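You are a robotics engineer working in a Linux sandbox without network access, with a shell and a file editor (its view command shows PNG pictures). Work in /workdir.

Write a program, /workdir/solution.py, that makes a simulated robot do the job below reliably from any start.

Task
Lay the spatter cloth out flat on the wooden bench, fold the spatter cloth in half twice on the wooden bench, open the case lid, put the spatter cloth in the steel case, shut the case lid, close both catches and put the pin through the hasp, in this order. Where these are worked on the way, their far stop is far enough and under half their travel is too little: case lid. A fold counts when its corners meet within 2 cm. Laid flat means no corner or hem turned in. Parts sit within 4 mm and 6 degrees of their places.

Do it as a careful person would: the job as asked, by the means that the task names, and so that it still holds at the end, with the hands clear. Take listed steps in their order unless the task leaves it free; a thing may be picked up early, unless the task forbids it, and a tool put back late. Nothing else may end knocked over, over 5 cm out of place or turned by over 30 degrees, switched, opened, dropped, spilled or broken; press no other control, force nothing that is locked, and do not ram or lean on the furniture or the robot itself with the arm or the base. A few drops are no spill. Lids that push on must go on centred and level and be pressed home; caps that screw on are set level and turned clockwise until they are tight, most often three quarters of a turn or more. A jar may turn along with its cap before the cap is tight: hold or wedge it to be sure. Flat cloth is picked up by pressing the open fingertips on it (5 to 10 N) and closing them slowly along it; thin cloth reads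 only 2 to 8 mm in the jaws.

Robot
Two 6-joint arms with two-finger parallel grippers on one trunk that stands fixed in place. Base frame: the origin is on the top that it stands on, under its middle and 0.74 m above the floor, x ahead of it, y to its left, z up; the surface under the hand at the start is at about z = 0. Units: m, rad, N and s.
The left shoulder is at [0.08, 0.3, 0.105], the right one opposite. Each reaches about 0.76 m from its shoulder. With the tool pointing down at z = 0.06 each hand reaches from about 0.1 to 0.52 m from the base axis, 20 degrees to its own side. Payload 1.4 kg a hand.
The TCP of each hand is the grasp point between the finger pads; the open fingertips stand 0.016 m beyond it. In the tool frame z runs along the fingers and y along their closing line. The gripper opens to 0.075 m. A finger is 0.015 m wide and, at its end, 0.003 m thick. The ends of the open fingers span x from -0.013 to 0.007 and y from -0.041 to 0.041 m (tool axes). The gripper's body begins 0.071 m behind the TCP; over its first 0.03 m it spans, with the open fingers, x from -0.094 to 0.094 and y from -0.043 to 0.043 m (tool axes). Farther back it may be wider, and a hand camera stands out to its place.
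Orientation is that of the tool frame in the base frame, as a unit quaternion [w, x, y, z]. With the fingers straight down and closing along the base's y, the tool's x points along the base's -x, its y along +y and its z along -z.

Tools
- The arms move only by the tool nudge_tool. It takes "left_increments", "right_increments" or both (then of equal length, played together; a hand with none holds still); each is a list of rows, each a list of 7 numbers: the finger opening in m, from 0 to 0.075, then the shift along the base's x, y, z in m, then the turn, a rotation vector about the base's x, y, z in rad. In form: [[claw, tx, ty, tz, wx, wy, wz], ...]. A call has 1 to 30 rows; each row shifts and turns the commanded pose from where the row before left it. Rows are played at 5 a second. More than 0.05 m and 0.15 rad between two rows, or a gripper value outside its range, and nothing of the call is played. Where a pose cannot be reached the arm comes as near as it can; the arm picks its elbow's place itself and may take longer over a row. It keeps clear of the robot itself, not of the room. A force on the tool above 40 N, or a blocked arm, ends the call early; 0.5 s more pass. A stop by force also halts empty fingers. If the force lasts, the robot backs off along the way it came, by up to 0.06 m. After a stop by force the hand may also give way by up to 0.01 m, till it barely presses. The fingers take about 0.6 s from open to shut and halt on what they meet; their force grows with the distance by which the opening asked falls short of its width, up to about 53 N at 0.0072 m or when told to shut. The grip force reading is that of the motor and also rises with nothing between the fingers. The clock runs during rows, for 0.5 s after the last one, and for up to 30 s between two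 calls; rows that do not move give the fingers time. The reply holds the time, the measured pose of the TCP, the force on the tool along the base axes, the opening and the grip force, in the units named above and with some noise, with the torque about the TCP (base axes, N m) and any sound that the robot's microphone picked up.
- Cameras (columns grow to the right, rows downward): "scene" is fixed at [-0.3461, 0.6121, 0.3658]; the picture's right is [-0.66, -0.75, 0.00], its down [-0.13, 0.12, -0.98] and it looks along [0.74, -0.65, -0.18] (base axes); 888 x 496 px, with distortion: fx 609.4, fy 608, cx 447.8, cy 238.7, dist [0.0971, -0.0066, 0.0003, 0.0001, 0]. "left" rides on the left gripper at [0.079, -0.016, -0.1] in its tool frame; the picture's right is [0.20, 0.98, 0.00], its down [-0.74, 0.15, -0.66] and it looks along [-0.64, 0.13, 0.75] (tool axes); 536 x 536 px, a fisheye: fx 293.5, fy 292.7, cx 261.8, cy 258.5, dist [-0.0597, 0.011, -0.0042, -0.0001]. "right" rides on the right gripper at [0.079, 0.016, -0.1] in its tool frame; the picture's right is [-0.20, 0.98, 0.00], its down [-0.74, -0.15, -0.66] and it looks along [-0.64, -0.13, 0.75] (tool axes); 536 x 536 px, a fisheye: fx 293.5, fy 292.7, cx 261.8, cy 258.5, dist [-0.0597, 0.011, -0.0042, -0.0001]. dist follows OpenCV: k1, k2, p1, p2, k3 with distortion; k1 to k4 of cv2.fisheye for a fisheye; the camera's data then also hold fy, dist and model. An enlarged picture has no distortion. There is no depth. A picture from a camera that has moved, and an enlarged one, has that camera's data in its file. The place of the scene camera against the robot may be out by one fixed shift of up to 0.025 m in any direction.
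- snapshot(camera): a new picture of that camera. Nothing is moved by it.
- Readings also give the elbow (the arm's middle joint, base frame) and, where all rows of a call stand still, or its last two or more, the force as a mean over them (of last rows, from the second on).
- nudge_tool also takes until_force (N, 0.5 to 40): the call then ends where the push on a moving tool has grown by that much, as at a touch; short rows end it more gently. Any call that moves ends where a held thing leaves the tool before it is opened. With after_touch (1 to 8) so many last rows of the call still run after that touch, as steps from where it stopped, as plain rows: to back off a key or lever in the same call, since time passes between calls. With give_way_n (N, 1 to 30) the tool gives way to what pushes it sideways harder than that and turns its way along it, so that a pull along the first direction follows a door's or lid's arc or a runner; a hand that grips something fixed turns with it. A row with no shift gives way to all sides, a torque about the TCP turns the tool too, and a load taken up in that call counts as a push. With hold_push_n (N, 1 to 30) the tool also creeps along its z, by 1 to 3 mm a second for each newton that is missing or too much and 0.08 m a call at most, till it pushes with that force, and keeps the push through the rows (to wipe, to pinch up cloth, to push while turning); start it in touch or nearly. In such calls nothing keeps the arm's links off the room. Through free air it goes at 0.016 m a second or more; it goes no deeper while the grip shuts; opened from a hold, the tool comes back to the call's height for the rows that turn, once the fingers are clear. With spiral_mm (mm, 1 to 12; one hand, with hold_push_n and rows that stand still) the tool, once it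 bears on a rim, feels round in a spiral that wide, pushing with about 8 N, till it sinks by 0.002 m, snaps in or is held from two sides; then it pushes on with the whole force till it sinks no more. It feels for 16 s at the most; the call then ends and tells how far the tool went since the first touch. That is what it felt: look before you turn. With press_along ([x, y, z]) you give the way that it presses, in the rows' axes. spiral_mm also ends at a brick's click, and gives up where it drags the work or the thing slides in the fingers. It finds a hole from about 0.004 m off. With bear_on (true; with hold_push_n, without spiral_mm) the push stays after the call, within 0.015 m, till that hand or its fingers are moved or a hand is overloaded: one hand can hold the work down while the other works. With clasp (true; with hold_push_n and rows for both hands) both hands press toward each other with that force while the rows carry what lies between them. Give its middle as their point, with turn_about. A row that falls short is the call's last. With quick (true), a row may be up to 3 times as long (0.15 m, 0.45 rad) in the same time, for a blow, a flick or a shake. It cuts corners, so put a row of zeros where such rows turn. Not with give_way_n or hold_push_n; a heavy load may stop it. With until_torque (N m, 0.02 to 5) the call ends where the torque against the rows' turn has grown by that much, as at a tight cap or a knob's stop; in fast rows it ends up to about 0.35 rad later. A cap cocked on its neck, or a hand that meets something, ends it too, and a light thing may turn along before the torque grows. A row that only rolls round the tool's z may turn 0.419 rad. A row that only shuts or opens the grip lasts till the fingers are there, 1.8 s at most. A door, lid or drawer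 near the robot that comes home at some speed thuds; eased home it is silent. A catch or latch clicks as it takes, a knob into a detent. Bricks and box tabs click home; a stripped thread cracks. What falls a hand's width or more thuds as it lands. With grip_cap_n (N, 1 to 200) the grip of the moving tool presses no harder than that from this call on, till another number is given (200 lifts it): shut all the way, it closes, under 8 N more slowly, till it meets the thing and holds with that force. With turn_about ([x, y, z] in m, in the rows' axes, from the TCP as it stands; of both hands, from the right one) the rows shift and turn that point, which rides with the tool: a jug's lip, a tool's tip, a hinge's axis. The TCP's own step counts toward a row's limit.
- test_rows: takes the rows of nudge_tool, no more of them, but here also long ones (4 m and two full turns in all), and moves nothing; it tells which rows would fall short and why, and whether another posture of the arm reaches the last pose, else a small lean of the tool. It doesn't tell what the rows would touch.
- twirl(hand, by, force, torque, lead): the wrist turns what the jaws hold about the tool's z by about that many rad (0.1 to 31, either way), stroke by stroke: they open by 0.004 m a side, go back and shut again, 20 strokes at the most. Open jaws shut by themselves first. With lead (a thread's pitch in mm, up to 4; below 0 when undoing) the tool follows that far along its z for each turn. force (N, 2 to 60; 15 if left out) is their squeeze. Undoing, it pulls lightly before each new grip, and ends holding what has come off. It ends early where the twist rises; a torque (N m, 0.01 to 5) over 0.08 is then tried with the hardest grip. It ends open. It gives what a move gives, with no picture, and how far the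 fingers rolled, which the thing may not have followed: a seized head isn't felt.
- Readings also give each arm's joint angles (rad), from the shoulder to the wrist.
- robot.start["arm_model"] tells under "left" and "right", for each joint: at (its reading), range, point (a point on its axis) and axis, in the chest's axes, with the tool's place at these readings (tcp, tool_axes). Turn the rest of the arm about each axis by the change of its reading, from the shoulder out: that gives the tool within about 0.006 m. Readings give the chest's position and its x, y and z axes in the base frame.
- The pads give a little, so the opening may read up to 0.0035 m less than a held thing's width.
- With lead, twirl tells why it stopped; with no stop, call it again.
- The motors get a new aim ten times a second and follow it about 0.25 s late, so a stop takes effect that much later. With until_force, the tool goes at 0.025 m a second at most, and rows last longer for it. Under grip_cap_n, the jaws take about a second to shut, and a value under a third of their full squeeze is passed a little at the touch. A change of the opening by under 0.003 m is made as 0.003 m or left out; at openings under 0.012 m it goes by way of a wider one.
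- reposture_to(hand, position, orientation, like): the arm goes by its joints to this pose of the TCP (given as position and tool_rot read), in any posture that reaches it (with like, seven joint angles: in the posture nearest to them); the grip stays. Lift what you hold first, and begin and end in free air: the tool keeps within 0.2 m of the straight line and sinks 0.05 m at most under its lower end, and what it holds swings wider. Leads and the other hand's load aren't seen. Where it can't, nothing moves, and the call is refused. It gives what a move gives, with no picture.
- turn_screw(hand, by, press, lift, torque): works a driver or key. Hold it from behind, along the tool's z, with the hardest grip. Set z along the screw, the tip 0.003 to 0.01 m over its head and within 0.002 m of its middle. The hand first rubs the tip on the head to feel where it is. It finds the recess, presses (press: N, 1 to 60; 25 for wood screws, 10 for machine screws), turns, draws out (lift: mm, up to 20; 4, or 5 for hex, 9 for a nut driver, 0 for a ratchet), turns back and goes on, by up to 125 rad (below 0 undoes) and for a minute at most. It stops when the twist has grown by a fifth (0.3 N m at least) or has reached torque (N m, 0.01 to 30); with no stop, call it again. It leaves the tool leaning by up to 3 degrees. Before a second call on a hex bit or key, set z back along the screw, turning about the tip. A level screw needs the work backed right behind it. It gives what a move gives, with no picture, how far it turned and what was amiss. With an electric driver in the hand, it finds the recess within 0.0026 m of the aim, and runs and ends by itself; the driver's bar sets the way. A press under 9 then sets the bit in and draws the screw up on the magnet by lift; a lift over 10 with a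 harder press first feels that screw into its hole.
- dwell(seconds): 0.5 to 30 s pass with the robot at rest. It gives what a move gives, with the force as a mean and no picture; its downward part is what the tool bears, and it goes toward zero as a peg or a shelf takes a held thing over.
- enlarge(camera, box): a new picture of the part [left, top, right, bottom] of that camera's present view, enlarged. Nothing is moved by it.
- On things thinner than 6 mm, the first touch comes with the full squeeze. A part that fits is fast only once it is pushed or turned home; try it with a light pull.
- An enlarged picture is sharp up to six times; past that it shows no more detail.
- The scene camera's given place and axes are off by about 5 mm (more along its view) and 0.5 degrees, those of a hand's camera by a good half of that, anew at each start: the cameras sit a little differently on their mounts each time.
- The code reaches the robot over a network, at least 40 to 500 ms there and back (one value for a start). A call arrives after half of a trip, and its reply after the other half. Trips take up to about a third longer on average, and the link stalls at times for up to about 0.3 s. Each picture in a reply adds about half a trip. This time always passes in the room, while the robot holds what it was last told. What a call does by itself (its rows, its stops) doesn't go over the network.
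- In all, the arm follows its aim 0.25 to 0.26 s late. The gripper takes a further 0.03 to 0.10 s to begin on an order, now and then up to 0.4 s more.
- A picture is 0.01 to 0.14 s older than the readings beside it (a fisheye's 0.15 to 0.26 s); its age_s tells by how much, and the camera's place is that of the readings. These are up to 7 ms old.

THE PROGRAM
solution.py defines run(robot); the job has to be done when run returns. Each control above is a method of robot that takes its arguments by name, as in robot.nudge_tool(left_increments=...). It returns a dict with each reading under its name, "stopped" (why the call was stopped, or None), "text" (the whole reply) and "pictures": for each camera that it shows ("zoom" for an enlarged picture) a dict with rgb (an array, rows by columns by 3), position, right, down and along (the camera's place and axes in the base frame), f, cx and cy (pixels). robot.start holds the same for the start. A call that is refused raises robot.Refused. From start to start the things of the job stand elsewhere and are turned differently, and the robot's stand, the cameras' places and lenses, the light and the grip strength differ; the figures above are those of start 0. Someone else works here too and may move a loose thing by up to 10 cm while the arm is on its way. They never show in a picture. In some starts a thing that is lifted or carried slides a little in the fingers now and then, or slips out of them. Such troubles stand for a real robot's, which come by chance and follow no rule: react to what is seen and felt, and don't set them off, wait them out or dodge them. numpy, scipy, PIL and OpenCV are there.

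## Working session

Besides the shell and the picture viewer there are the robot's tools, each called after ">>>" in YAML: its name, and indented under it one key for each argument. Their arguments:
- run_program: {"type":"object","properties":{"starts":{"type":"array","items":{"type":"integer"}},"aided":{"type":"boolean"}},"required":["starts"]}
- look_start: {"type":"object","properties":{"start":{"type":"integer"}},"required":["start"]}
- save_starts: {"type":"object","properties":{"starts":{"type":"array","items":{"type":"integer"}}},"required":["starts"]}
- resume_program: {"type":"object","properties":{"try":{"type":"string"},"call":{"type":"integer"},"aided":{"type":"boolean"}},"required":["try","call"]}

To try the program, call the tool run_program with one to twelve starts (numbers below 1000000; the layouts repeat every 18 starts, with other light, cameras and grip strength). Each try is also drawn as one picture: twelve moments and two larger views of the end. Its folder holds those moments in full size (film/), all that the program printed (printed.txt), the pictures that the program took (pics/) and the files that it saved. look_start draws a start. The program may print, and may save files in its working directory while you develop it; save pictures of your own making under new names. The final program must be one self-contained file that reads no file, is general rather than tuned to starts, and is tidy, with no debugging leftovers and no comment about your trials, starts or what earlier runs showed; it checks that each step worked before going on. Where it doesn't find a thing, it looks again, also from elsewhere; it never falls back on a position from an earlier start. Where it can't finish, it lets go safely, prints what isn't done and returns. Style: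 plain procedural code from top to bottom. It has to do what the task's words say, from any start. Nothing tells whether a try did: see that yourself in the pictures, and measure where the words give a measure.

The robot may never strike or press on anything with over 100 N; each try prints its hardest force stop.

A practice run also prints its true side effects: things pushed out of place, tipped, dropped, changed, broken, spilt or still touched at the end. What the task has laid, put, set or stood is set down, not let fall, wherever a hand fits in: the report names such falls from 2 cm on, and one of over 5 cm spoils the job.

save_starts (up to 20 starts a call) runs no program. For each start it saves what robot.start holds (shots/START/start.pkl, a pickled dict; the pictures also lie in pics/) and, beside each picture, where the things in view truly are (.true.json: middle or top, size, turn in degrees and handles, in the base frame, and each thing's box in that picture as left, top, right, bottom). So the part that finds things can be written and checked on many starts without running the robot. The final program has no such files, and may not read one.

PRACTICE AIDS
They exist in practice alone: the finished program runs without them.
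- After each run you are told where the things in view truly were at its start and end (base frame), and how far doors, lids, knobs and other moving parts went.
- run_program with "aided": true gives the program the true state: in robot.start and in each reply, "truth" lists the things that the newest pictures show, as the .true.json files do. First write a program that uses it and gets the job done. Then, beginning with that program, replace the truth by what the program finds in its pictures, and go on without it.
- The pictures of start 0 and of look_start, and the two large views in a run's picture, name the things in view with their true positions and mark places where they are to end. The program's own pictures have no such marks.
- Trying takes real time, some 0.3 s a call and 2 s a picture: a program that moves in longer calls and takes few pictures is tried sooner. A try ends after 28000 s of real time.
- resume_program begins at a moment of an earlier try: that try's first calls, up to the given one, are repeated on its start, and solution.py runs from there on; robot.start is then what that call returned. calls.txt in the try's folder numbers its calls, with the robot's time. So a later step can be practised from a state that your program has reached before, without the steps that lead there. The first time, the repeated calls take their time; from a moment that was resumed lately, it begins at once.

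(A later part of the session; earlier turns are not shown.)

```bash
cd /workdir && cat src/c_move.py src/d_hold.py
```

```text
# ---------------------------------------------------------------- keeping clear

# The case's frame has x along the hinge and y from the catches to the hinge. The bench's frame is the case's as it
# is first found. In it, these bound the free bench:
LEAFLET_X, TRAY_X, TRAY_Y, FIXTURE_Y = 0.12, -0.025, -0.507, 0.2
PILE = 0.09  # what lies loose on the bench is no higher


def from_frame(frame, x, y, z):
    return np.stack(np.broadcast_arrays(x, y, z), -1) @ turn(2, frame[2]).T + [frame[0], frame[1], 0]


def to_frame(frame, points):
    return (np.asarray(points, float) - [frame[0], frame[1], 0]) @ turn(2, frame[2])


def at_case(x, y, z=0.0):
    return from_frame(S.case, x, y, z)


def at_bench(x, y, z=0.0):
    return from_frame(S.bench, x, y, z)


def in_bench(points):
    return to_frame(S.bench, points)


def body(hand, q, grip, errors=None):
    """Centres and radii of spheres that cover the arm. The fingers come first and the upper arm last."""
    errors = S.errors[hand] if errors is None else errors
    half = grip / 2
    finger = ((0.002, 0.002, 0.012, 0.004), (-0.002, 0.003, 0, 0.008), (-0.008, 0.004, -0.015, 0.012),
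              (-0.012, 0.007, -0.035, 0.016), (-0.006, 0.012, -0.058, 0.015), (-0.04, 0.008, -0.052, 0.02),
              (-0.08, 0.012, -0.06, 0.014))
    gripper = [[x, side * (half + y), z, r] for x, y, z, r in finger for side in (1, -1)]
    gripper += [[x, y, -0.083, 0.017] for x in (-0.078, -0.044, -0.012) for y in (-0.03, 0.03)]
    gripper += [[-0.07, 0, -0.105, 0.03], [-0.044, 0, -0.115, 0.034], [-0.044, 0, -0.15, 0.034],
                [0.03, -0.008 * SIDE[hand], -0.11, 0.01], [0.085, -0.016 * SIDE[hand], -0.104, 0.02]]
    parts = ([[0, 0, z, 0.038] for z in (0, 0.07, 0.14, 0.2)],
             [[0, 0, 0, 0.05]] + [[-0.06, 0, z, 0.035] for z in (0.05, 0.11, 0.17)],
             [[-0.07, 0, 0, 0.044], [-0.03, 0, -0.04, 0.035], [0, 0, -0.074, 0.045]], gripper)
    centres = [origin[..., None, :] + np.array(part)[:, :3] @ np.swapaxes(R, -1, -2)
               for (origin, R), part in zip(links(hand, q + errors[:6]), parts)]
    radii = np.concatenate([np.array(part)[:, 3] for part in parts[::-1]])
    return np.concatenate(centres[::-1], -2) + errors[6:9], radii


def box_distance(points, low, high):
    gap = np.maximum(np.array(low) - points, points - np.array(high))
    return size(np.maximum(gap, 0)) + np.minimum(gap.max(-1), 0)


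def own_clearance(hand, q, grip, other):
    """How far the arm keeps from the robot itself, beyond the room that the robot insists on."""
    centres, radii = body(hand, q, grip, np.zeros(9))
    own = size(centres[..., :-4, None, :] - centres[..., None, -4:-1, :]).min(-1) - radii[-1] - 0.012
    own[..., -4:] = 1
    centres, radii = centres[..., :-4, :], radii[:-4]
    gaps = [own, size(centres[..., :2]) - np.where(centres[..., 2] < 0.12, 0.062, 0.04)]
    gaps += [box_distance(centres, [0.025, y - 0.1, -1], [0.095, y + 0.1, 0.07]) - 0.017 for y in (-0.3, 0.3)]
    if other is not False:
        other = joints(OTHER[hand]) if other is True else other
        theirs, their_radii = body(OTHER[hand], other, S.grip[OTHER[hand]], np.zeros(9))
        squares = (centres ** 2).sum(-1)[..., None] + (theirs ** 2).sum(-1)[..., None, :]
        apart = np.sqrt(abs(squares - 2 * centres @ np.swapaxes(theirs, -1, -2)))
        gaps.append((apart - their_radii).min(-1) - 0.015)
    return (np.min(gaps, 0) - radii).min(-1)


def case_boxes():
    """The ring, the catches, and the shut case with its handle or the walls and lid of the open one."""
    boxes = [([-0.14, -0.087], [-0.106, -0.063, 0.056]), ([-0.088, -0.14], [0.088, -0.106, 0.06])]
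    boxes += [([x - 0.018, -0.168], [x + 0.018, -0.106, 0.042]) for x in (-0.07, 0.07)]
    if not S.lid_open:
        return boxes + [([-0.112, -0.115], [0.112, 0.12, 0.056]), ([-0.052, -0.072], [0.052, -0.058, 0.088])]
    boxes += [([x - 0.003, -0.115], [x + 0.003, 0.115, 0.05]) for x in (-0.109, 0.109)]
    boxes += [([-0.112, y], [0.112, 0.19, z]) for y, z in ((0.106, 0.09), (0.115, 0.16), (0.13, 0.29))]
    return boxes + [([-0.112, -0.115], [0.112, -0.106, 0.05])]


def clearance(hand, q, grip=OPEN, floor=0.0, case=True, other=True):
    """The arm's least distance from the room. The bench counts as `floor` high, and not for the fingers at 0."""
    centres, radii = body(hand, q, grip)
    local, radii = in_bench(centres[..., :-4, :]), radii[:-4]
    bench = local[..., 2] - floor
    if floor == 0:
        bench[..., :8] = 1
    boxes = [([-1, -2], [TRAY_X, TRAY_Y, 0.012]), ([-1, -2], [TRAY_X, TRAY_Y - 0.02, 0.045]), ([-1, FIXTURE_Y], [1, 2, 0.075])]
    gaps = [bench, 0.866 * (LEAFLET_X - local[..., 0]) + 0.5 * local[..., 2]]
    gaps += [box_distance(local, [*low, -1], high) for low, high in boxes]
    if case:
        local = to_frame(S.case, centres[..., :-4, :])
        gaps += [box_distance(local, [*low, -1], high) for low, high in case_boxes()]
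    return np.nan_to_num(np.minimum((np.min(gaps, 0) - radii).min(-1), own_clearance(hand, q, grip, other)), nan=-1.0)


# ---------------------------------------------------------------- moving

def joints(hand):
    return read_joints(S.reply, hand)


def tip_pose(hand):
    p, R = true_tool(hand, joints(hand), S.errors[hand])
    return p + R @ TIP, R


def joints_at(hand, tip, R):
    return readings_for(hand, tip - R @ TIP, R)


def width(hand):
    return S.reply[hand + "_grip_width"]


def angle_between(A, B):
    return np.arccos(np.clip(((A * B).sum((-1, -2)) - 1) / 2, -1, 1))


def hand_axes(yaw, lean=0.0):
    """Fingers down and closing across the heading `yaw`, their tips leaning forward along it."""
    return turn(2, yaw) @ turn(1, -np.asarray(lean)) @ DOWN


def play(rows, **options):
    """Send rows to the hands. Returns why they were stopped, if they were."""
    for first in range(0, max(map(len, rows.values())), 30):
        part = {hand: np.array(r[first:first + 30], float) for hand, r in rows.items()}
        S.reply = S.robot.nudge_tool(**{hand + "_increments": r.tolist() for hand, r in part.items()}, **options)
        S.grip.update({hand: r[-1, 0] for hand, r in part.items()})
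        if S.reply["stopped"]:
            return S.reply["stopped"]
    return None


def follow(paths, step=0.035, grip=None, **options):
    """Run the hands together along finely spaced paths of joint readings, at most `step` a row."""
    poses = {hand: forward(hand, path) for hand, path in paths.items()}
    if any(np.isnan(p).any() for p, _ in poses.values()):
        raise Failed("a place is out of reach")
    effort = np.max([np.maximum(size(np.diff(p, axis=0)) / step, angle_between(R[1:], R[:-1]) / 0.135)
                     for p, R in poses.values()], 0)
    effort = np.r_[0, np.cumsum(effort + 1e-6)]
    marks = np.linspace(0, effort[-1], int(effort[-1]) + 2)
    rows = {}
    for hand, path in paths.items():
        p, R = forward(hand, np.stack([np.interp(marks, effort, joint) for joint in np.transpose(path)], -1))
        turns = Rotation.from_matrix(R[1:] @ R[:-1].transpose(0, 2, 1)).as_rotvec()
        rows[hand] = np.c_[np.full(len(turns), S.grip[hand] if grip is None else grip), np.diff(p, axis=0), turns]
    return play(rows, **options)


def through(waypoints, pieces=12):
    """A finely spaced path through joint waypoints."""
    return np.concatenate([np.linspace(a, b, pieces, axis=-2) for a, b in zip(waypoints, waypoints[1:])], -2)


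def line(hand, tip, R=None):
    """The joint path on which the fingertips go straight to a place."""
    start, R0 = tip_pose(hand)
    share = np.linspace(0, 1, 25)[:, None]
    turning = np.zeros(3) if R is None else Rotation.from_matrix(R @ R0.T).as_rotvec()
    return joints_at(hand, start + share * (tip - start), spin(share * turning) @ R0)


def go(hand, tip, R=None, **options):
    return follow({hand: line(hand, tip, R)}, **options)


def shift(hands, by, step=0.03, **options):
    """Move the hands by a vector without turning them."""
    count = int(size(np.array(by, float)) / step) + 1
    return play({hand: [[S.grip[hand], *np.divide(by, count), 0, 0, 0]] * count for hand in hands}, **options)


def settle(aims, within=0.0012):
    """Take out what the soft joints leave between the fingertips and their aims."""
    for gain in (1, 0.8, 0.6, 0.5):
        misses = {hand: aim - tip_pose(hand)[0] for hand, aim in aims.items()}
        rows = {hand: [[S.grip[hand], *miss * min(gain, 0.03 / size(miss)), 0, 0, 0]]
                for hand, miss in misses.items() if size(miss) > within}
        if not rows or play(rows):
            return


def fingers(hands, openings, **options):
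    return play({hand: [[opening, 0, 0, 0, 0, 0, 0] for opening in openings] for hand in hands}, **options)


def travel(hand, goal, grip=None, floor=PILE):
    """Take the arm through free air to the joint readings `goal`, round what is in the way."""
    start = joints(hand)
    spread = np.linspace(0, 0.7, 240)[:, None] * [1, 1, 1, 1, 0.5, 0.3]
    vias = np.clip((start + goal) / 2 + spread * S.random.normal(size=spread.shape), JOINT_LOW + 0.06, JOINT_HIGH - 0.06)
    paths = through([start + 0 * vias, vias, goal + 0 * vias], 9)
    tight = np.maximum(0.03 - clearance(hand, paths, floor=floor), 0) + 0.3 * np.maximum(0.05 - joint_room(paths), 0)
    via = vias[np.argmin(size(vias - start) + size(vias - goal) + 1000 * (tight ** 2).sum(1) + 10 * tight.sum(1))]
    if follow({hand: through([start, via, goal], 20)}, step=0.045, grip=grip):
        raise Failed(f"the {hand} arm met something on its way")
    return size(forward(hand, joints(hand))[0] - forward(hand, goal)[0]) < 0.03


def park(hand):
    """Fold the arm back over its own base."""
    travel(hand, np.array([0.1 * SIDE[hand], -0.5, 1.95, 1.2, 0, 0]), grip=OPEN)


# ---------------------------------------------------------------- looking

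def arms_in_sight(hand, q):
    """The spheres that can hide something from this hand's camera: its own arm above the wrist, and the other arm."""
    (own, own_radii), (theirs, their_radii) = body(hand, q, OPEN), body(OTHER[hand], joints(OTHER[hand]), OPEN)
    fixed = np.r_[theirs, [arm_base(h) - 0.05 * UP for h in SIDE]]
    fixed = np.broadcast_to(fixed, own.shape[:-2] + fixed.shape)
    return np.concatenate([own[..., -8:, :], fixed], -2), np.r_[own_radii[-8:], their_radii, 0.05, 0.05] + 0.008


def look(hand, box=None):
    """A picture from a hand's camera, with the camera's true place."""
    if box is None:
        view = S.robot.snapshot(camera=hand)["pictures"][hand]
    else:
        view = S.robot.enlarge(camera=hand, box=[int(b) for b in box])["pictures"]["zoom"]
    view = dict(view, hand=hand, q=joints(hand), grip=width(hand), arms=arms_in_sight(hand, joints(hand)))
    view["eye"], view["axes"] = true_camera(hand, view["q"], S.errors[hand])
    keep_view(view)  # dev
    return view


def viewpoints(hand, target, near, far, count=6000, slants=(0, 1)):
    """Reachable joint readings from which the camera sees the target above the fingers."""
    slant, bearing, roll, distance = S.random.uniform([slants[0], 0, 0, near], [slants[1], 7, 7, far], (count, 4)).T
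    camera = turn(2, bearing) @ turn(1, np.pi - slant) @ turn(2, roll)
    eye = target - camera[..., 2] * distance[:, None]
    eye0, axes0 = true_camera(hand, joints(hand), S.errors[hand])
    p0, R0 = true_tool(hand, joints(hand), S.errors[hand])
    R = camera @ turn(0, -0.48) @ axes0.T @ R0
    q = readings_for(hand, eye + R @ (R0.T @ (p0 - eye0)), R)
    good = joint_room(q) > 0.1
    good[good] = clearance(hand, q[good], floor=PILE) > 0.025
    return q[good]


def behind_arms(eye, directions, centres, radii):
    centres = centres - eye[..., None, :]
    grazing = np.sqrt(np.maximum((centres ** 2).sum(-1) - radii ** 2, 0))
    return (directions @ np.swapaxes(centres, -1, -2) > grazing[..., None, :]).any(-1)


def shows(hand, q, spots):
    """Which spots the camera has in clear sight at joint readings q, and the way from it to each."""
    eye, axes = true_camera(hand, q, S.errors[hand])
    lens = S.robot.start["pictures"][hand]
    ways = spots - eye[..., None, :]
    u, v = np.moveaxis(to_pixels(lens, ways @ axes) - [lens["cx"], lens["cy"]], -1, 0)
    clear = (np.hypot(u, v) < 245) & (v < 0.6 * np.maximum(0, abs(u) - 100) - 55)
    return clear & ~behind_arms(eye, unit(ways), *arms_in_sight(hand, q)), ways


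def look_over(hand, spots, views=(), distance=0.35, from_side=False):
    """Take the picture that adds most to what the views so far show of these spots."""
    spots = np.reshape(spots, (-1, 3))
    q = viewpoints(hand, spots.mean(0), 0.6 * distance, 1.5 * distance, 8000, (1.2, 1.7) if from_side else (0, 1))
    if len(q) == 0:
        raise Failed("there is no view of a place")
    clear, ways = shows(hand, q, spots)
    worth = clear * abs(from_side - unit(ways)[..., 2] ** 2) * np.minimum(distance / size(ways), 1)
    for view in views:
        seen, old_ways = shows(view["hand"], view["q"], spots)
        worth *= np.where(seen, 0.4 * np.minimum(size(unit(ways) - unit(old_ways)) / 0.45, 1), 1)
    travel(hand, q[np.argmax(worth.sum(1) / (1 + 0.04 * size(q - joints(hand))))], grip=OPEN)
    return look(hand)


def square(middle, side, count=5):
    """A level grid of spots about a point."""
    steps = np.linspace(-side / 2, side / 2, count)
    return middle + np.array([[x, y, 0] for x in steps for y in steps])


def rough_case(view):
    """The place (x, y, yaw) of the shut case, if this view shows most of it."""
    mask = case_mask(view)
    if mask is None:
        return None
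    points = on_plane(view, outline(mask), CASE_TOP)[:, :2]
    middle, sides, angle = cv2.minAreaRect(points.astype(np.float32) * 1000)
    if min(sides) < 150 or max(sides) > 330:
        return None
    yaws = np.radians(angle) + np.arange(4) * np.pi / 2
    lid = np.stack(np.meshgrid(np.linspace(-0.05, 0.05, 20), np.linspace(-0.09, -0.04, 20), [0.075]), -1)[:, :, 0]
    dark = view["rgb"][..., 1] < 0.6 * np.median(view["rgb"][mask][:, 1])
    handle = [sample(view, dark, lid @ turn(2, yaw).T + np.r_[middle, 0] / 1000).mean() + np.cos(yaw) for yaw in yaws]
    return np.r_[np.array(middle) / 1000, (yaws[np.argmax(handle)] + np.pi) % (2 * np.pi) - np.pi]


def find_case():
    """Find the case, and from views all round it what the readings of each arm are out by."""
    rest = {hand: joints(hand) for hand in SIDE}
    for hand in SIDE:
        shift([hand], [-0.08, 0, 0.02])
        park(hand)
    for hand, y in (("left", 0.1), ("right", -0.1), ("left", 0.3), ("right", -0.3)):
        case = rough_case(look_over(hand, square([0.35, y, 0], 0.3)))
        if case is not None:
            break
        park(hand)
    else:
        raise Failed("the case was not found")
    S.case, S.bench, views = case, case, []
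    for _ in range(2):
        for hand in ("left", "right"):
            park(OTHER[hand])
            q = viewpoints(hand, at_case(0, 0, CASE_TOP), 0.2, 0.45, 12000)
            chosen = [q[0]]
            while len(chosen) < 10:
                chosen.append(q[np.argmax(size((q[:, None] - chosen) * [2, 1.5, 1.5, 1.5, 1, 0.7]).min(1))])
            while chosen:
                travel(hand, chosen.pop(np.argmin(size(chosen - joints(hand)))))
                views.append(look(hand))
        S.case, S.errors, left_over = fit_errors(views, S.case, rest)
        note("case", S.case, "left over", np.percentile(left_over, [50, 80, 100]) * 293, len(left_over))  # dev
        if np.percentile(left_over, 80) < 0.008:
            S.bench = S.case
            return
    raise Failed("the views of the case do not agree")


def locate_case(hand):
    """Look where the case now stands. True if its outline is that of the shut case."""
    park(OTHER[hand])
    views, rim = [], at_case(*np.meshgrid(*[np.linspace(-CASE_HALF, CASE_HALF, 3)] * 2), CASE_TOP / 2)
    for count in range(1, 5):
        views.append(look_over(hand, rim, views, 0.3))
        lines = [(view["eye"], case_outline(view) @ view["axes"].T) for view in views]
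        if count == 1 or sum(len(line) for _, line in lines) < 120:
            continue
        case = S.case
        for scale in (0.04, 0.01, 0.003):
            fit = least_squares(outline_misses, case, x_scale=[0.02, 0.02, 0.05], loss="cauchy", f_scale=scale, args=(lines,))
            case = fit.x
        note("locate", case - S.case, np.percentile(abs(fit.fun), [50, 70, 90]), len(fit.fun), D.truth["steel case"]["centre"], D.truth["steel case"]["yaw"])  # dev
        if np.percentile(abs(fit.fun), 70) < 0.008:
            S.case = case
            return True
    return False


def begin(robot):
    S.robot, S.reply = robot, robot.start
    S.grip = {hand: OPEN for hand in SIDE}
    S.errors = {hand: 0 * ERROR_SPREAD for hand in SIDE}
    S.random = np.random.default_rng(0)
    S.case = S.bench = np.array([0.36, 0.1, 0.0])
    S.lid_open, S.held, S.pin = False, {}, None


# ---------------------------------------------------------------- taking and carrying

HOVER = 0.06
RELEASE = 0.029  # from this height the pinched pleat springs open as it lands


def heading(v):
    return np.arctan2(v[..., 1], v[..., 0])


def level(angle):
    """The level unit vector with this heading."""
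    return np.stack([np.cos(angle), np.sin(angle), 0 * angle], -1)


def wrap(angle, period=2 * np.pi):
    return (angle + period / 2) % period - period / 2


def strain(hand, q, grip, want=0.015, **room):
    """A cost that is nil where the arm has room in its joints and round it, and passes 1 where it has too little."""
    return (np.maximum(0.16 - joint_room(q), 0) / 0.09) ** 4 + (
        np.maximum(want - clearance(hand, q, grip, **room), 0) / (want - 0.004)) ** 4


def stance(hand, point, closing, grip, tilt=0.0, toward=(0, 0, 0), **room):
    """The best tool axes for a pinch at a point along the heading `closing`, and their cost.

    The fingertips are level, or by `tilt` the one ahead is higher. If they can, they point down and so far `toward`."""
    yaw, lean = (a.ravel() for a in np.meshgrid(closing + np.radians(np.arange(0, 360, 5)), np.arange(-0.75, 0.8, 0.05)))
    R = hand_axes(yaw, lean)
    cost = size(R[..., 2] * [1, 1, 0] - toward) ** 2 + 8 * wrap(yaw + np.pi / 2 - closing, np.pi) ** 2
    R, cost = spin(tilt * level(closing - np.pi / 2)) @ R[cost < 2], cost[cost < 2]
    for rise in (0, HOVER):
        q = joints_at(hand, point + rise * UP, R)
        cost = cost + strain(hand, q, grip, **room) + 0.015 * np.nan_to_num((q[:, 4:] ** 2).sum(1))
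    return R[np.argmin(cost)], cost.min()


def stances(points, closings, grip, tilt):
    """The tool axes for hands that pinch at the same time and keep clear of each other, and the greater cost."""
    axes, costs, other = {}, {}, False
    for hand in ("left", "right", "left"):
        across = points[OTHER[hand]] - points[hand]
        toward = unit(across) * max(0, 6 * (0.205 - size(across)))
        axes[hand], costs[hand] = stance(hand, points[hand], closings[hand], grip, tilt, toward, other=other)
        other = joints_at(hand, points[hand] + HOVER / 2 * UP, axes[hand])
    return axes, max(costs.values())


def hover(hand, point, R, opening):
    if not travel(hand, joints_at(hand, point + HOVER * UP, R), grip=opening):
        raise Failed(f"the {hand} arm was kept from its place")


def bear_down(points, push):
    """From above them, set the fingertips on these points and press."""
    follow({hand: line(hand, point + 0.012 * UP) for hand, point in points.items()}, 0.02)
    settle({hand: point + 0.009 * UP for hand, point in points.items()}, 0.002)
    shift(points, -0.012 * UP)
    play({hand: [[S.grip[hand], 0, 0, 0, 0, 0, 0]] * 5 for hand in points}, hold_push_n=push, press_along=[0, 0, -1])


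def pinch(points, scoop=0 * UP, push=7):
    """From above it, press the open fingertips on the cloth and close them along it. True if cloth is then held.

    With `scoop`, the way into the cloth, the finger ahead stays and the other brings it the top layer alone."""
    bear_down(points, push)
    for hand in points: look(hand)  # dev
    for _ in range(3):
        steps = np.arange(0, max(map(width, points)) - 0.003, 0.004)[::-1]
        rows = [[opening, *(0.002 * scoop), 0, 0, 0] for opening in steps] + [[0] * 7]
        if not play(dict.fromkeys(points, rows), hold_push_n=push, press_along=[0, 0, -1]):
            break
    S.held.update({hand: tip_pose(hand)[1] for hand in points})
    ease(points, 0.015)
    for hand in points: look(hand); note("pinched", hand, width(hand))  # dev
    return all(map(holds, points))


def holds(hand):
    return width(hand) > 0.00025


def ease(hands, height=0.012):
    """Take the push off the bench."""
    aims = {hand: tip_pose(hand)[0] * [1, 1, 0] + height * UP for hand in hands}
    shift(hands, (0.012 + height) * UP)
    settle(aims, 0.006)


def plan_carry(hand, route, beside):
    """Joint readings that take the fingertips along a route, the jaws kept square to the cloth as the arm allows."""
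    start, R = tip_pose(hand)
    points = through([start, *route], 6)
    turning = Rotation.from_matrix(S.held[hand] @ R.T).as_rotvec()
    wishes = spin(np.linspace(0, 1, len(points))[:, None] * turning) @ R
    path = [joints(hand)]
    for k, (point, wish) in enumerate(zip(points[1:], wishes[1:]), 1):
        hem, other = np.cross(wish[:, 1], UP), beside is not None and beside[k]
        for spread in (0.4, 0.12, 0.03):
            tries = spin(np.linspace(0, spread, 120)[:, None] * S.random.normal(size=(120, 3))) @ R
            q = joints_at(hand, point, tries)
            cost = 0.6 * angle_between(tries, wish) ** 2 + 2 * (tries[..., 1] @ hem) ** 2 + 0.2 * size(q - path[-1]) ** 2
            best = np.argmin(np.nan_to_num(cost + strain(hand, q, 0, 0.02, other=other), nan=1e9))
            R = tries[best]
        path.append(q[best])


def carry(routes, step=0.02, **options):
    """Take the hands along their routes, turning them to the axes in S.held."""
    paths = {}
    for hand in ("left", "right", "left") if len(routes) > 1 else routes:
        paths[hand] = plan_carry(hand, routes[hand], paths.get(OTHER[hand]))
    for hand, path in paths.items():  # dev
        note("carry", hand, "room", joint_room(path).min(), "clear", clearance(hand, path, 0, other=paths.get(OTHER[hand], False)).min(), "jump", abs(np.diff(path, axis=0)).max(), "z", forward(hand, path[-1])[1][:, 2].round(2), "y", forward(hand, path[-1])[1][:, 1].round(2))  # dev
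    return follow({hand: through(path, 4) for hand, path in paths.items()}, step, **options)


def turn_held(hands, angle):
    S.held.update({hand: turn(2, wrap(angle)) @ S.held[hand] for hand in hands})


def between_hands():
    return tip_pose("right")[0] - tip_pose("left")[0]


def abreast(x, y, z, span):
    """Places for the two hands side by side about a point of the bench's frame."""
    return {hand: at_bench(x, y + SIDE[hand] * span / 2, z) for hand in SIDE}


def stretch(most):
    """Move the hands apart till the cloth between them is taut. Returns how far apart they then are."""
    way = unit(between_hands())
    while size(between_hands()) < most:
        stopped = play({hand: [[0, *(-0.003 * SIDE[hand] * way), 0, 0, 0], [0] * 7, [0] * 7] for hand in SIDE})
        pull = np.subtract(S.reply["left_force"], S.reply["right_force"]) @ way / 2
        note("span", size(between_hands()), "pull", pull)  # dev
        if stopped or pull > 3:
            break
    return size(between_hands())


def let_go(hands, opening=0.06):
    """Open the fingers where they are and lift them clear."""
    fingers(hands, [0.012, opening / 2, opening, opening])
    carry({hand: [tip_pose(hand)[0] + 0.07 * UP] for hand in hands})


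def put_down():
    """Lower what the hands hold till it rests on something, and let go of it."""
    for hand in SIDE:
        if S.grip[hand] == 0 and holds(hand):
            shift([hand], -max(tip_pose(hand)[0][2] - 0.02, 0.001) * UP, 0.02, until_force=8)
    for hand in SIDE:
        fingers([hand], [max(S.grip[hand], 0.04)] * 2, grip_cap_n=200)
        if tip_pose(hand)[0][2] < 0.15:
            shift([hand], 0.07 * UP)
```

```bash
cd /workdir && cat src/e_see.py src/g_fold.py
```

```text
# ---------------------------------------------------------------- seeing the cloth

CLOTH = 0.303  # its side
CELL = 0.001
MAP_X, MAP_Y = np.arange(-0.40, 0.25, CELL), np.arange(-0.70, 0.0, CELL)  # in the bench's frame


def tints(view):
    """How much redder than green, and how much greener than blue, each pixel is; and the same for the wood."""
    rgb = np.log(cv2.GaussianBlur(view["rgb"].astype(np.float32), (0, 0), 0.8) + 3)
    red, yellow = rgb[..., 0] - rgb[..., 1], rgb[..., 1] - rgb[..., 2]
    wood = (red > 0.08) & (red < 0.33) & (yellow > 0.2) & (yellow < 0.55)
    usual = (np.median(red[wood]), np.median(yellow[wood])) if wood.sum() > 3000 else (0.2, 0.35)
    return red - usual[0], yellow - usual[1]


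def orangeness(view):
    """About 1 on the cloth and 0 on the wood."""
    red, yellow = tints(view)
    return np.where(red > yellow + 0.4, 0, (red - 0.4 * yellow) / 0.21)


def wooden(view):
    red, yellow = tints(view)
    return (abs(red) < 0.1) & (abs(yellow) < 0.17) & (orangeness(view) < 0.5)


def unhidden(view):
    """The pixels that are inside the lens's circle and not behind the fingers or an arm."""
    mask = np.zeros(view["rgb"].shape[:2], np.uint8)
    cv2.circle(mask, (int(view["cx"]), int(view["cy"])), 272, 1, -1)
    mask[:3] = mask[:, :3] = mask[:, -3:] = mask[355:] = 0
    p, R = true_tool(view["hand"], view["q"], S.errors[view["hand"]])
    finger = np.array([[0.009, -0.002, 0.019], [0.009, 0.006, 0.019], [0.009, 0.03, -0.054], [0.009, 0.03, -0.07],
                       [-0.05, -0.002, -0.06], [-0.013, -0.002, 0.016]]) + [0, view["grip"] / 2, 0]
    for side in (1, -1):
        cv2.fillPoly(mask, [project(view, p + (finger * [1, side, 1]) @ R.T).round().astype(np.int32)], 0)
    small = rays(view, np.mgrid[0:mask.shape[0]:4, 0:mask.shape[1]:4][::-1].transpose(1, 2, 0) + 1.5)
    hidden = behind_arms(view["eye"], small.reshape(-1, 3), *view["arms"]).reshape(small.shape[:2])
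    return mask * ~cv2.resize(hidden.astype(np.uint8), mask.shape[::-1], interpolation=cv2.INTER_NEAREST).astype(bool)


def map_points(z=0.001):
    return at_bench(MAP_X[:, None], MAP_Y, z)


def from_map(pixels, z=0.001):
    return at_bench(MAP_X[0] + CELL * pixels[..., 1], MAP_Y[0] + CELL * pixels[..., 0], z)


def cloth_map(views, z=0.001):
    """The bench cells that the cloth covers in every view that shows them."""
    points = map_points(z)
    seen = [sample(view, unhidden(view), points) > 0.99 for view in views]
    orange = np.min([np.where(s, sample(view, orangeness(view), points), 9) for view, s in zip(views, seen)], 0)
    seen = np.any(seen, 0)
    mask = cv2.morphologyEx((seen & (orange > 0.5)).astype(np.uint8), cv2.MORPH_CLOSE, np.ones((5, 5)))
    parts = blobs(mask, 3000)
    return cv2.drawContours(0 * mask, [outline(parts[0])], -1, 1, -1) if parts else None


def corners_of(mask):
    """The sharp, square corners of an outline, each with its two straight edges and how far these run."""
    line = from_map(outline(mask).astype(float))
    run = np.r_[0, np.cumsum(size(np.diff(line[::5], axis=0)))]
    line = np.stack([np.interp(np.arange(0, run[-1], CELL), np.interp(np.arange(len(line)) / 5, np.arange(len(run)), run), c)
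                     for c in line.T], -1)
    ahead, behind = unit(np.roll(line, -18, 0) - line), unit(np.roll(line, 18, 0) - line)
    sharp = np.where(np.cross(ahead, behind)[:, 2] > 0, (ahead * behind).sum(1), -1)
    found = []
    for k in np.nonzero((sharp > -0.55) & (sharp >= np.max([np.roll(sharp, s) for s in range(-14, 15)], 0)))[0]:
        edges = []
        for way in (1, -1):
            side = line[(k + way * np.arange(4, 330)) % len(line)]
            for count in (22, 30, 45, 70, 100, 130, 160, 190, 210, 230, 250, 270, 290):
                middle = side[:count].mean(0)
                along = np.linalg.svd(side[:count] - middle, full_matrices=False)[2][0]
                bow = size(np.cross(side[:count] - middle, along)).max()
                if count > 22 and bow > 0.0015 + 0.015 * count * CELL:
                    break
                if count <= 45:
                    edge = dict(middle=middle, along=along * np.sign(along @ (middle - line[k])), bow=bow)
                edge["run"] = (count + 4) * CELL
            edges.append(edge)
        a, b = edges
        skew = np.arcsin(np.clip(a["along"] @ b["along"], -1, 1))
        if abs(skew) < 0.6:
            gone = np.linalg.lstsq(np.c_[a["along"], -b["along"]], b["middle"] - a["middle"], rcond=None)[0][0]
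            point = a["middle"] + gone * a["along"]
            doubt = abs(skew) / 0.2 + size(line - point).min() / 0.004 + (a["bow"] + b["bow"]) / 0.004
            found.append(dict(point=point, edges=edges, inward=unit(a["along"] + b["along"]), doubt=doubt))
    return found


def roughness(view, points):
    """How strongly the cloth's shading breaks at a grid of points 1 mm apart: hems and creases stand out."""
    shade = np.log(sample(view, view["rgb"].sum(-1, dtype=np.float32), points) + 10)
    return abs(cv2.GaussianBlur(shade, (0, 0), 1.2) - cv2.GaussianBlur(shade, (0, 0), 3))


def corners_in(view):
    """The corners that one view shows clear of anything that hides the cloth, with how rough each is."""
    mask, found = cloth_map([view]), []
    for corner in [] if mask is None else corners_of(mask):
        a, b = (edge["along"] for edge in corner["edges"])
        steps = np.arange(-0.006, 0.06, CELL)
        patch = corner["point"] + steps[:, None, None] * a + steps[:, None] * b
        seen = sample(view, unhidden(view), patch) > 0.99
        if seen[:25, :25].all():
            inner = roughness(view, patch[10:, 10:])[3:-10, 3:-10][seen[13:-10, 13:-10]]
            found.append(dict(corner, rough=np.percentile(inner, 97)))
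    return found


def sure_corners(views):
    """The corners on which views from different sides agree, and which so lie on the bench; the surest first."""
    sightings = sorted((c for view in views for c in corners_in(view)), key=lambda c: c["doubt"])
    sure = []
    while sightings:
        first = sightings[0]
        alike = [size(c["point"] - first["point"]) < 0.01 and c["inward"] @ first["inward"] > 0.9 for c in sightings]
        group = [c for c, same in zip(sightings, alike) if same]
        sightings = [c for c, same in zip(sightings, alike) if not same]
        if len(group) > 1:
            points, rough = np.array([c["point"] for c in group]), min(c["rough"] for c in group)
            doubt = np.mean([c["doubt"] for c in group]) + size(points.std(0)) / 0.003 + min(rough / 0.06, 1.5)
            sure.append(dict(first, point=points.mean(0), rough=rough, doubt=doubt))
    return sorted(sure, key=lambda c: c["doubt"])


def survey(middle):
    """Views of the cloth, sought first about `middle`, that show all its rim twice; and its outline."""
    park("left")
    views, spots = [], square(middle, 0.36)
    for _ in range(5):
        views.append(look_over("right", spots, views))
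        mask = cloth_map(views)
        if mask is None:
            spots = square(middle, 0.5, 7)
            continue
        rim = outline(cv2.dilate(mask, np.ones((15, 15))))
        spots = from_map(rim[::len(rim) // 36])
        if (np.sum([shows("right", view["q"], spots)[0] for view in views], 0) >= 2).all():
            break
    if mask is None:
        raise Failed("the cloth was not found")
    return views, mask


def rim_of(mask):
    return from_map(outline(mask).astype(float))


def middle_of(mask):
    return from_map(np.argwhere(mask).mean(0)[::-1], 0)


def corner_near(view, point, inward, reach=0.03):
    """The square corner that a view shows about a point, as (place, inward), or None."""
    steps, fits = np.arange(-reach, reach + 0.02, CELL), []
    orange, clear = np.clip(orangeness(view), 0, 1), unhidden(view)
    for angle in np.arange(-0.3, 0.31, 0.05):
        a, b = level(heading(inward) + angle - np.pi / 4), level(heading(inward) + angle + np.pi / 4)
        patch = point + steps[:, None, None] * a + steps[:, None] * b
        seen = (sample(view, clear, patch) > 0.99) & (size(patch - point - 0.01 * inward) < reach + 0.008)
        votes = (2 * sample(view, orange, patch) - 1) * seen
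        within = votes[::-1, ::-1].cumsum(0).cumsum(1)[::-1, ::-1]
        i, j = np.unravel_index(np.argmax(within), within.shape)
        wrong = np.maximum(votes, 0).sum() - within[i, j]
        edges = min(seen[max(i - 3, 0), j:j + 25].sum(), seen[i:i + 25, max(j - 3, 0)].sum())
        if min(i, j) > 2 and edges > 8 and within[i, j] > 120 and wrong < 0.15 * within[i, j]:
            fits.append((wrong, patch[i, j] - CELL / 2 * (a + b), unit(a + b)))
    note("corner_near", *((min(f[0] for f in fits), min(fits, key=lambda fit: fit[0])[1] - point) if fits else ()))  # dev
    return min(fits, key=lambda fit: fit[0])[1:] if fits else None


def into_cloth(corners):
    """The way into the cloth from the hem between a left and a right corner."""
    return np.cross(UP, unit(corners["right"] - corners["left"]) * [1, 1, 0])


def end_in(views, corners, reach=0.04):
    """Fit a square end as broad as these corners are apart to the bare wood that the views show round it.

    Returns its corners, and how far inside it the wood reaches on average."""
    middle, breadth = (corners["left"] + corners["right"]) / 2, size(corners["right"] - corners["left"])
    ahead, aside = np.arange(-reach, reach + 0.02, CELL), np.arange(-breadth / 2 - reach, breadth / 2 + reach, CELL)
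    layers = [(view, wooden(view) * clear, (orangeness(view) > 0.5) * clear) for view in views for clear in [unhidden(view)]]
    count, fits = int(breadth / CELL), []
    for angle in np.arange(-0.25, 0.251, 0.01):
        way = level(heading(into_cloth(corners)) + angle)
        patch = middle + ahead[:, None, None] * way + aside[:, None] * np.cross(way, UP)
        wood = np.max([sample(view, bare, patch) for view, bare, _ in layers], 0)
        cloth = np.max([sample(view, orange, patch) for view, _, orange in layers], 0) * (1 - wood)
        wood_in, cloth_in = (cells[::-1].cumsum(0)[::-1].cumsum(1) for cells in (wood, cloth))
        wood_in, cloth_in = (cells[:, count:] - cells[:, :-count] for cells in (wood_in, cloth_in))
        cost = 2 * wood_in + cloth.sum() - cloth_in
        i, j = np.unravel_index(np.argmin(cost), cost.shape)
        ends = {"left": patch[i, j] - CELL / 2 * way, "right": patch[i, j + count] - CELL / 2 * way}
        fits.append((cost[i, j], ends, wood_in[i, j] / count * CELL if cloth_in[i, j] > 8 * count else 1))
    return min(fits, key=lambda fit: fit[0])[1:]


def bundle(mask):
    """The least rectangle round an outline: its corners from the near left one counterclockwise, and its sides."""
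    box = from_map(cv2.boxPoints(cv2.minAreaRect(outline(mask))))
    box = box[np.argsort((heading(box - box.mean(0)) - S.bench[2] - np.pi / 2) % (2 * np.pi))]
    return box, size(box[[1, 3]] - box[0])


def spread_of(mask):
    """The share of the whole cloth's area that an outline covers."""
    return mask.sum() * (CELL / CLOTH) ** 2


def turn_between(before, after):
    """By how much an outline has turned counterclockwise since an earlier one."""
    angles, reaches = np.radians(np.arange(0, 360, 5)), []
    for mask in (before, after):
        rim = rim_of(mask) - middle_of(mask)
        reaches.append([(size(rim) * (abs(wrap(heading(rim) - angle)) < 0.07)).max() for angle in angles])
    steps = np.arange(-4, 28)
    return angles[1] * steps[np.argmax([np.corrcoef(np.roll(reaches[0], k), reaches[1])[0, 1] for k in steps])]


# ---------------------------------------------------------------- folding

def near_corners(views, mask):
    """The two near corners of the cloth as it lies flat or folded once."""
    box = bundle(mask)[0]
    points = end_in(views, {"left": box[0], "right": box[1]}, 0.03)[0]
    way = heading(into_cloth(points))
    return {hand: dict(point=point, inward=level(way - SIDE[hand] * np.pi / 4)) for hand, point in points.items()}


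def take_hem(views, mask, scoop):
    """Pinch the near corners of the flat cloth, or with `scoop` of the top layer of the folded one. True if held."""
    for tilt in (0, 0, 0.05, -0.03):
        ends = near_corners(views, mask)
        if (tilt or not push_back({hand: end["point"] for hand, end in ends.items()})) and take_corners(ends, tilt, scoop):
            return True
        views, mask = survey(middle_of(mask))
        state("hem")  # dev
    return False


P = dict(lean=0.5, release=0.03, tuck=-0.004, inside=0.008, tilt=0.0, k=0, opening=0.05)  # dev


def end_of(views, mask, way):
    """The left and right corner of that end of the cloth from which `way` leads into it."""
    box = bundle(mask)[0]
    rough = {side: box[np.argmin(box @ (way - sign * np.cross(UP, way)))] for side, sign in SIDE.items()}
    return end_in(views, rough, 0.03)[0]


def take_end(end, insets):
    """Pinch a pleat along an end of the cloth, with each hand at its distance from the left corner. True if held."""
    way = into_cloth(end)
    points = {hand: end["left"] * [1, 1, 0] + inset * np.cross(way, UP) + (P["inside"] + P["opening"] / 2) * way for hand, inset in insets.items()}
    axes, cost = stances(points, dict.fromkeys(SIDE, heading(way)), P["opening"], P["tilt"])
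    note("take_end", cost, *(x for h in SIDE for x in (in_bench(points[h]), axes[h][:, 2].round(2), axes[h][:, 0].round(2))), *map(truth_of, end.values()))  # dev
    if cost > 8:
        return False
    for hand in ("right", "left"):
        hover(hand, points[hand], axes[hand], P["opening"])
    if not pinch(points, P["k"] * way):
        let_go(SIDE)
        return False
    return True


def fold_over(way, far_end, insets):
    """Draw the cloth along by its held end till its far end is at these corners, and turn the held end over onto it."""
    tail = P["inside"] + P["opening"]
    places = {hand: far_end["right"] * [1, 1, 0] + inset * np.cross(way, UP) for hand, inset in insets.items()}
    draw(places, -way, [(0.245 - tail, 0.08), (0.215 - tail, 0.135), (0.18 - tail, 0.13)], 0.006)
    if not all(map(holds, SIDE)):
        return False
    far_end, misfit = end_in([look(hand) for hand in SIDE], far_end, 0.05)
    back = into_cloth(far_end)
    note("far end", misfit, wrap(heading(-back) - heading(way)), *(x for c in far_end.values() for x in (in_bench(c), truth_of(c))))  # dev
    scene()  # dev
    places = {hand: far_end["right"] * [1, 1, 0] + inset * np.cross(UP, back) for hand, inset in insets.items()}
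    turn_held(SIDE, heading(-back) - heading(way))
    draw(places, back, [(0.105, 0.15 - tail)], 0.01, step=0.015)
    S.held.update({hand: spin(P["lean"] * np.cross(back, UP)) @ S.held[hand] for hand in SIDE})
    draw(places, back, [(tail + 0.02, 0.06), (tail + P["tuck"], P["release"])], step=0.012)
    for hand in SIDE: look(hand); note("release", hand, tip_pose(hand)[1][:, 2], in_bench(tip_pose(hand)[0]))  # dev
    fingers(SIDE, [0.012, 0.025, 0.04, 0.04])
    for hand in SIDE: look(hand)  # dev
    carry({hand: [tip_pose(hand)[0] - 0.03 * back + 0.025 * UP, tip_pose(hand)[0] - 0.04 * back + 0.08 * UP] for hand in SIDE}, 0.012)
    return True


def end_about(middle, way, breadth):
    return {side: middle + sign * breadth / 2 * np.cross(UP, way) for side, sign in SIDE.items()}


def fold_first(views, mask):
    """Fold the flat cloth's left half over to the right."""
    way = np.cross(away(), UP)
    end, insets = end_of(views, mask, way), {"right": 0.02, "left": CLOTH - 0.025}
    if not take_end(end, insets):
        return False
    turn_held(SIDE, heading(way) - heading(into_cloth(end)))
    x = min(out_from_robot(0.16) + CLOTH / 2, LEAFLET_X - 0.005 - CLOTH / 2)
    return fold_over(way, end_about(at_bench(x, -0.345, 0.001), -way, CLOTH), insets)


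def fold_second(views, mask):
    """Fold the strip's near half over away from the robot."""
    end = end_of(views, mask, away())
    breadth = size(end["right"] - end["left"])
    insets = {"left": 0.028, "right": breadth - 0.02}
    if not take_end(end, insets):
        return False
    turn_held(SIDE, S.bench[2] - heading(into_cloth(end)))
    y = in_bench(middle_of(mask))[1]
    return fold_over(away(), end_about(at_bench(min(out_from_robot(0.38), 0.04), y, 0.001), -away(), breadth), insets)


def is_folded(mask, length):
    """True if an outline is that of the cloth folded evenly to half its breadth and to this length."""
    sides = bundle(mask)[1]
    note("folded?", sides, mask.sum() * CELL ** 2 / sides.prod())  # dev
    even = mask.sum() * CELL ** 2 > 0.87 * sides.prod()
    return even and abs(sides[0] - length - 0.003) < 0.022 and abs(sides[1] - CLOTH / 2 - 0.005) < 0.02


def take_edge(edge, way, bite, tilt, rise=0.0):
    """Pinch all layers at a point of an edge with the right hand. True if cloth is then held."""
    point = edge * [1, 1, 0] + (bite - GAP) / 2 * way + rise * UP
    R, cost = stance("right", point, heading(way), bite + GAP, tilt)
    note("take_edge", cost, R[:, 2])  # dev
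    if cost > 6:
        return False
    hover("right", point, R, bite + GAP)
    if is_bare(look("right"), edge + 0.02 * way):
        return False
    if not pinch({"right": point}):
        let_go(["right"])
    return holds("right") and S.grip["right"] == 0


def fold_twice():
    """Lay the cloth flat and fold it twice, anew from where it is not as it should be."""
    for _ in range(4):
        views, mask = lay_flat()
        for scoop in (False, True, True):
            if not take_hem(views, mask, scoop):
                break
            fold_first()
            views, mask = survey(lane_middle())
            state("fold1")  # dev
            if is_folded(mask, CLOTH):
                break
        for tilt in (0.09, 0.12, 0.06, 0.15):
            if not is_folded(mask, CLOTH):
                break
            fold_second(views, mask, tilt)
            views, mask = survey(middle_of(mask))
            state("fold2")  # dev
        if is_folded(mask, CLOTH / 2):
            return
    raise Failed("the folds are not even")


# ---------------------------------------------------------------- putting the cloth in the case

def lay_in_case(length):
    """Carry the packet, held by its crease, over the open case and lay it on the floor from the hinge on."""
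    way, drop = level(S.case[2] - np.pi / 2), length - BITE
    far, upright = {"right": at_case(0, length / 2 + 0.005, 0.004)}, S.held["right"]
    carry({"right": [tip_pose("right")[0] * [1, 1, 0] + (drop + 0.11) * UP]}, step=0.015)
    scene()  # dev
    draw(far, way, [(0.15, drop + 0.11), (0.05, drop + 0.1), (0.005, drop + 0.05), (0, drop + 0.012)], 0.004, step=0.015)
    scene(); look("right")  # dev
    S.held["right"] = spin(0.35 * np.cross(UP, way)) @ upright
    draw(far, way, [(0.008, drop - 0.012), (0.05, drop - 0.035), (drop - 0.03, 0.05), (drop + 0.004, 0.022)], step=0.012)
    look("right")  # dev
    fingers(["right"], [0.016, 0.035, 0.055, 0.055])
    look("right")  # dev
    shift(["right"], 0.03 * UP - 0.06 * tip_pose("right")[1][:, 2], 0.015)


def lies_in_case():
    """True if views from above show cloth on the case's floor and none on or over its walls."""
    x, y = np.meshgrid(*[np.arange(-0.14, 0.14, 0.002)] * 2)
    ring, views = np.maximum(abs(x), abs(y)), []
    for _ in range(2):
        views.append(look_over("right", square(at_case(0, 0, 0.004), 0.2), views, 0.3))
    orange = np.min([sample(view, (orangeness(view) > 0.5) | (unhidden(view) == 0), at_case(x, y, 0.05)) for view in views], 0)
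    seen = np.max([sample(view, unhidden(view), at_case(x, y, 0.05)) for view in views], 0)
    inside, over = ((orange * seen)[where].sum() * 0.002 ** 2 for where in (ring < 0.1, ring > 0.107))
    state("stowed"); note("in case", inside, over)  # dev
    return inside > 0.008 and over < 0.0001


def stow():
    for tilt in (0.14, 0.1, 0.18, 0.14):
        box, sides = bundle(survey(lane_middle())[1])
        crease, way = (box[1] + box[2]) / 2, unit(box[0] - box[1])
        if take_edge(crease, way, 0.045, tilt, 0.003):
            turn_held(["right"], S.case[2] + np.pi / 2 - heading(way))
            lay_in_case(sides[0])
            if lies_in_case():
                return
    raise Failed("the cloth is not in the case")
```

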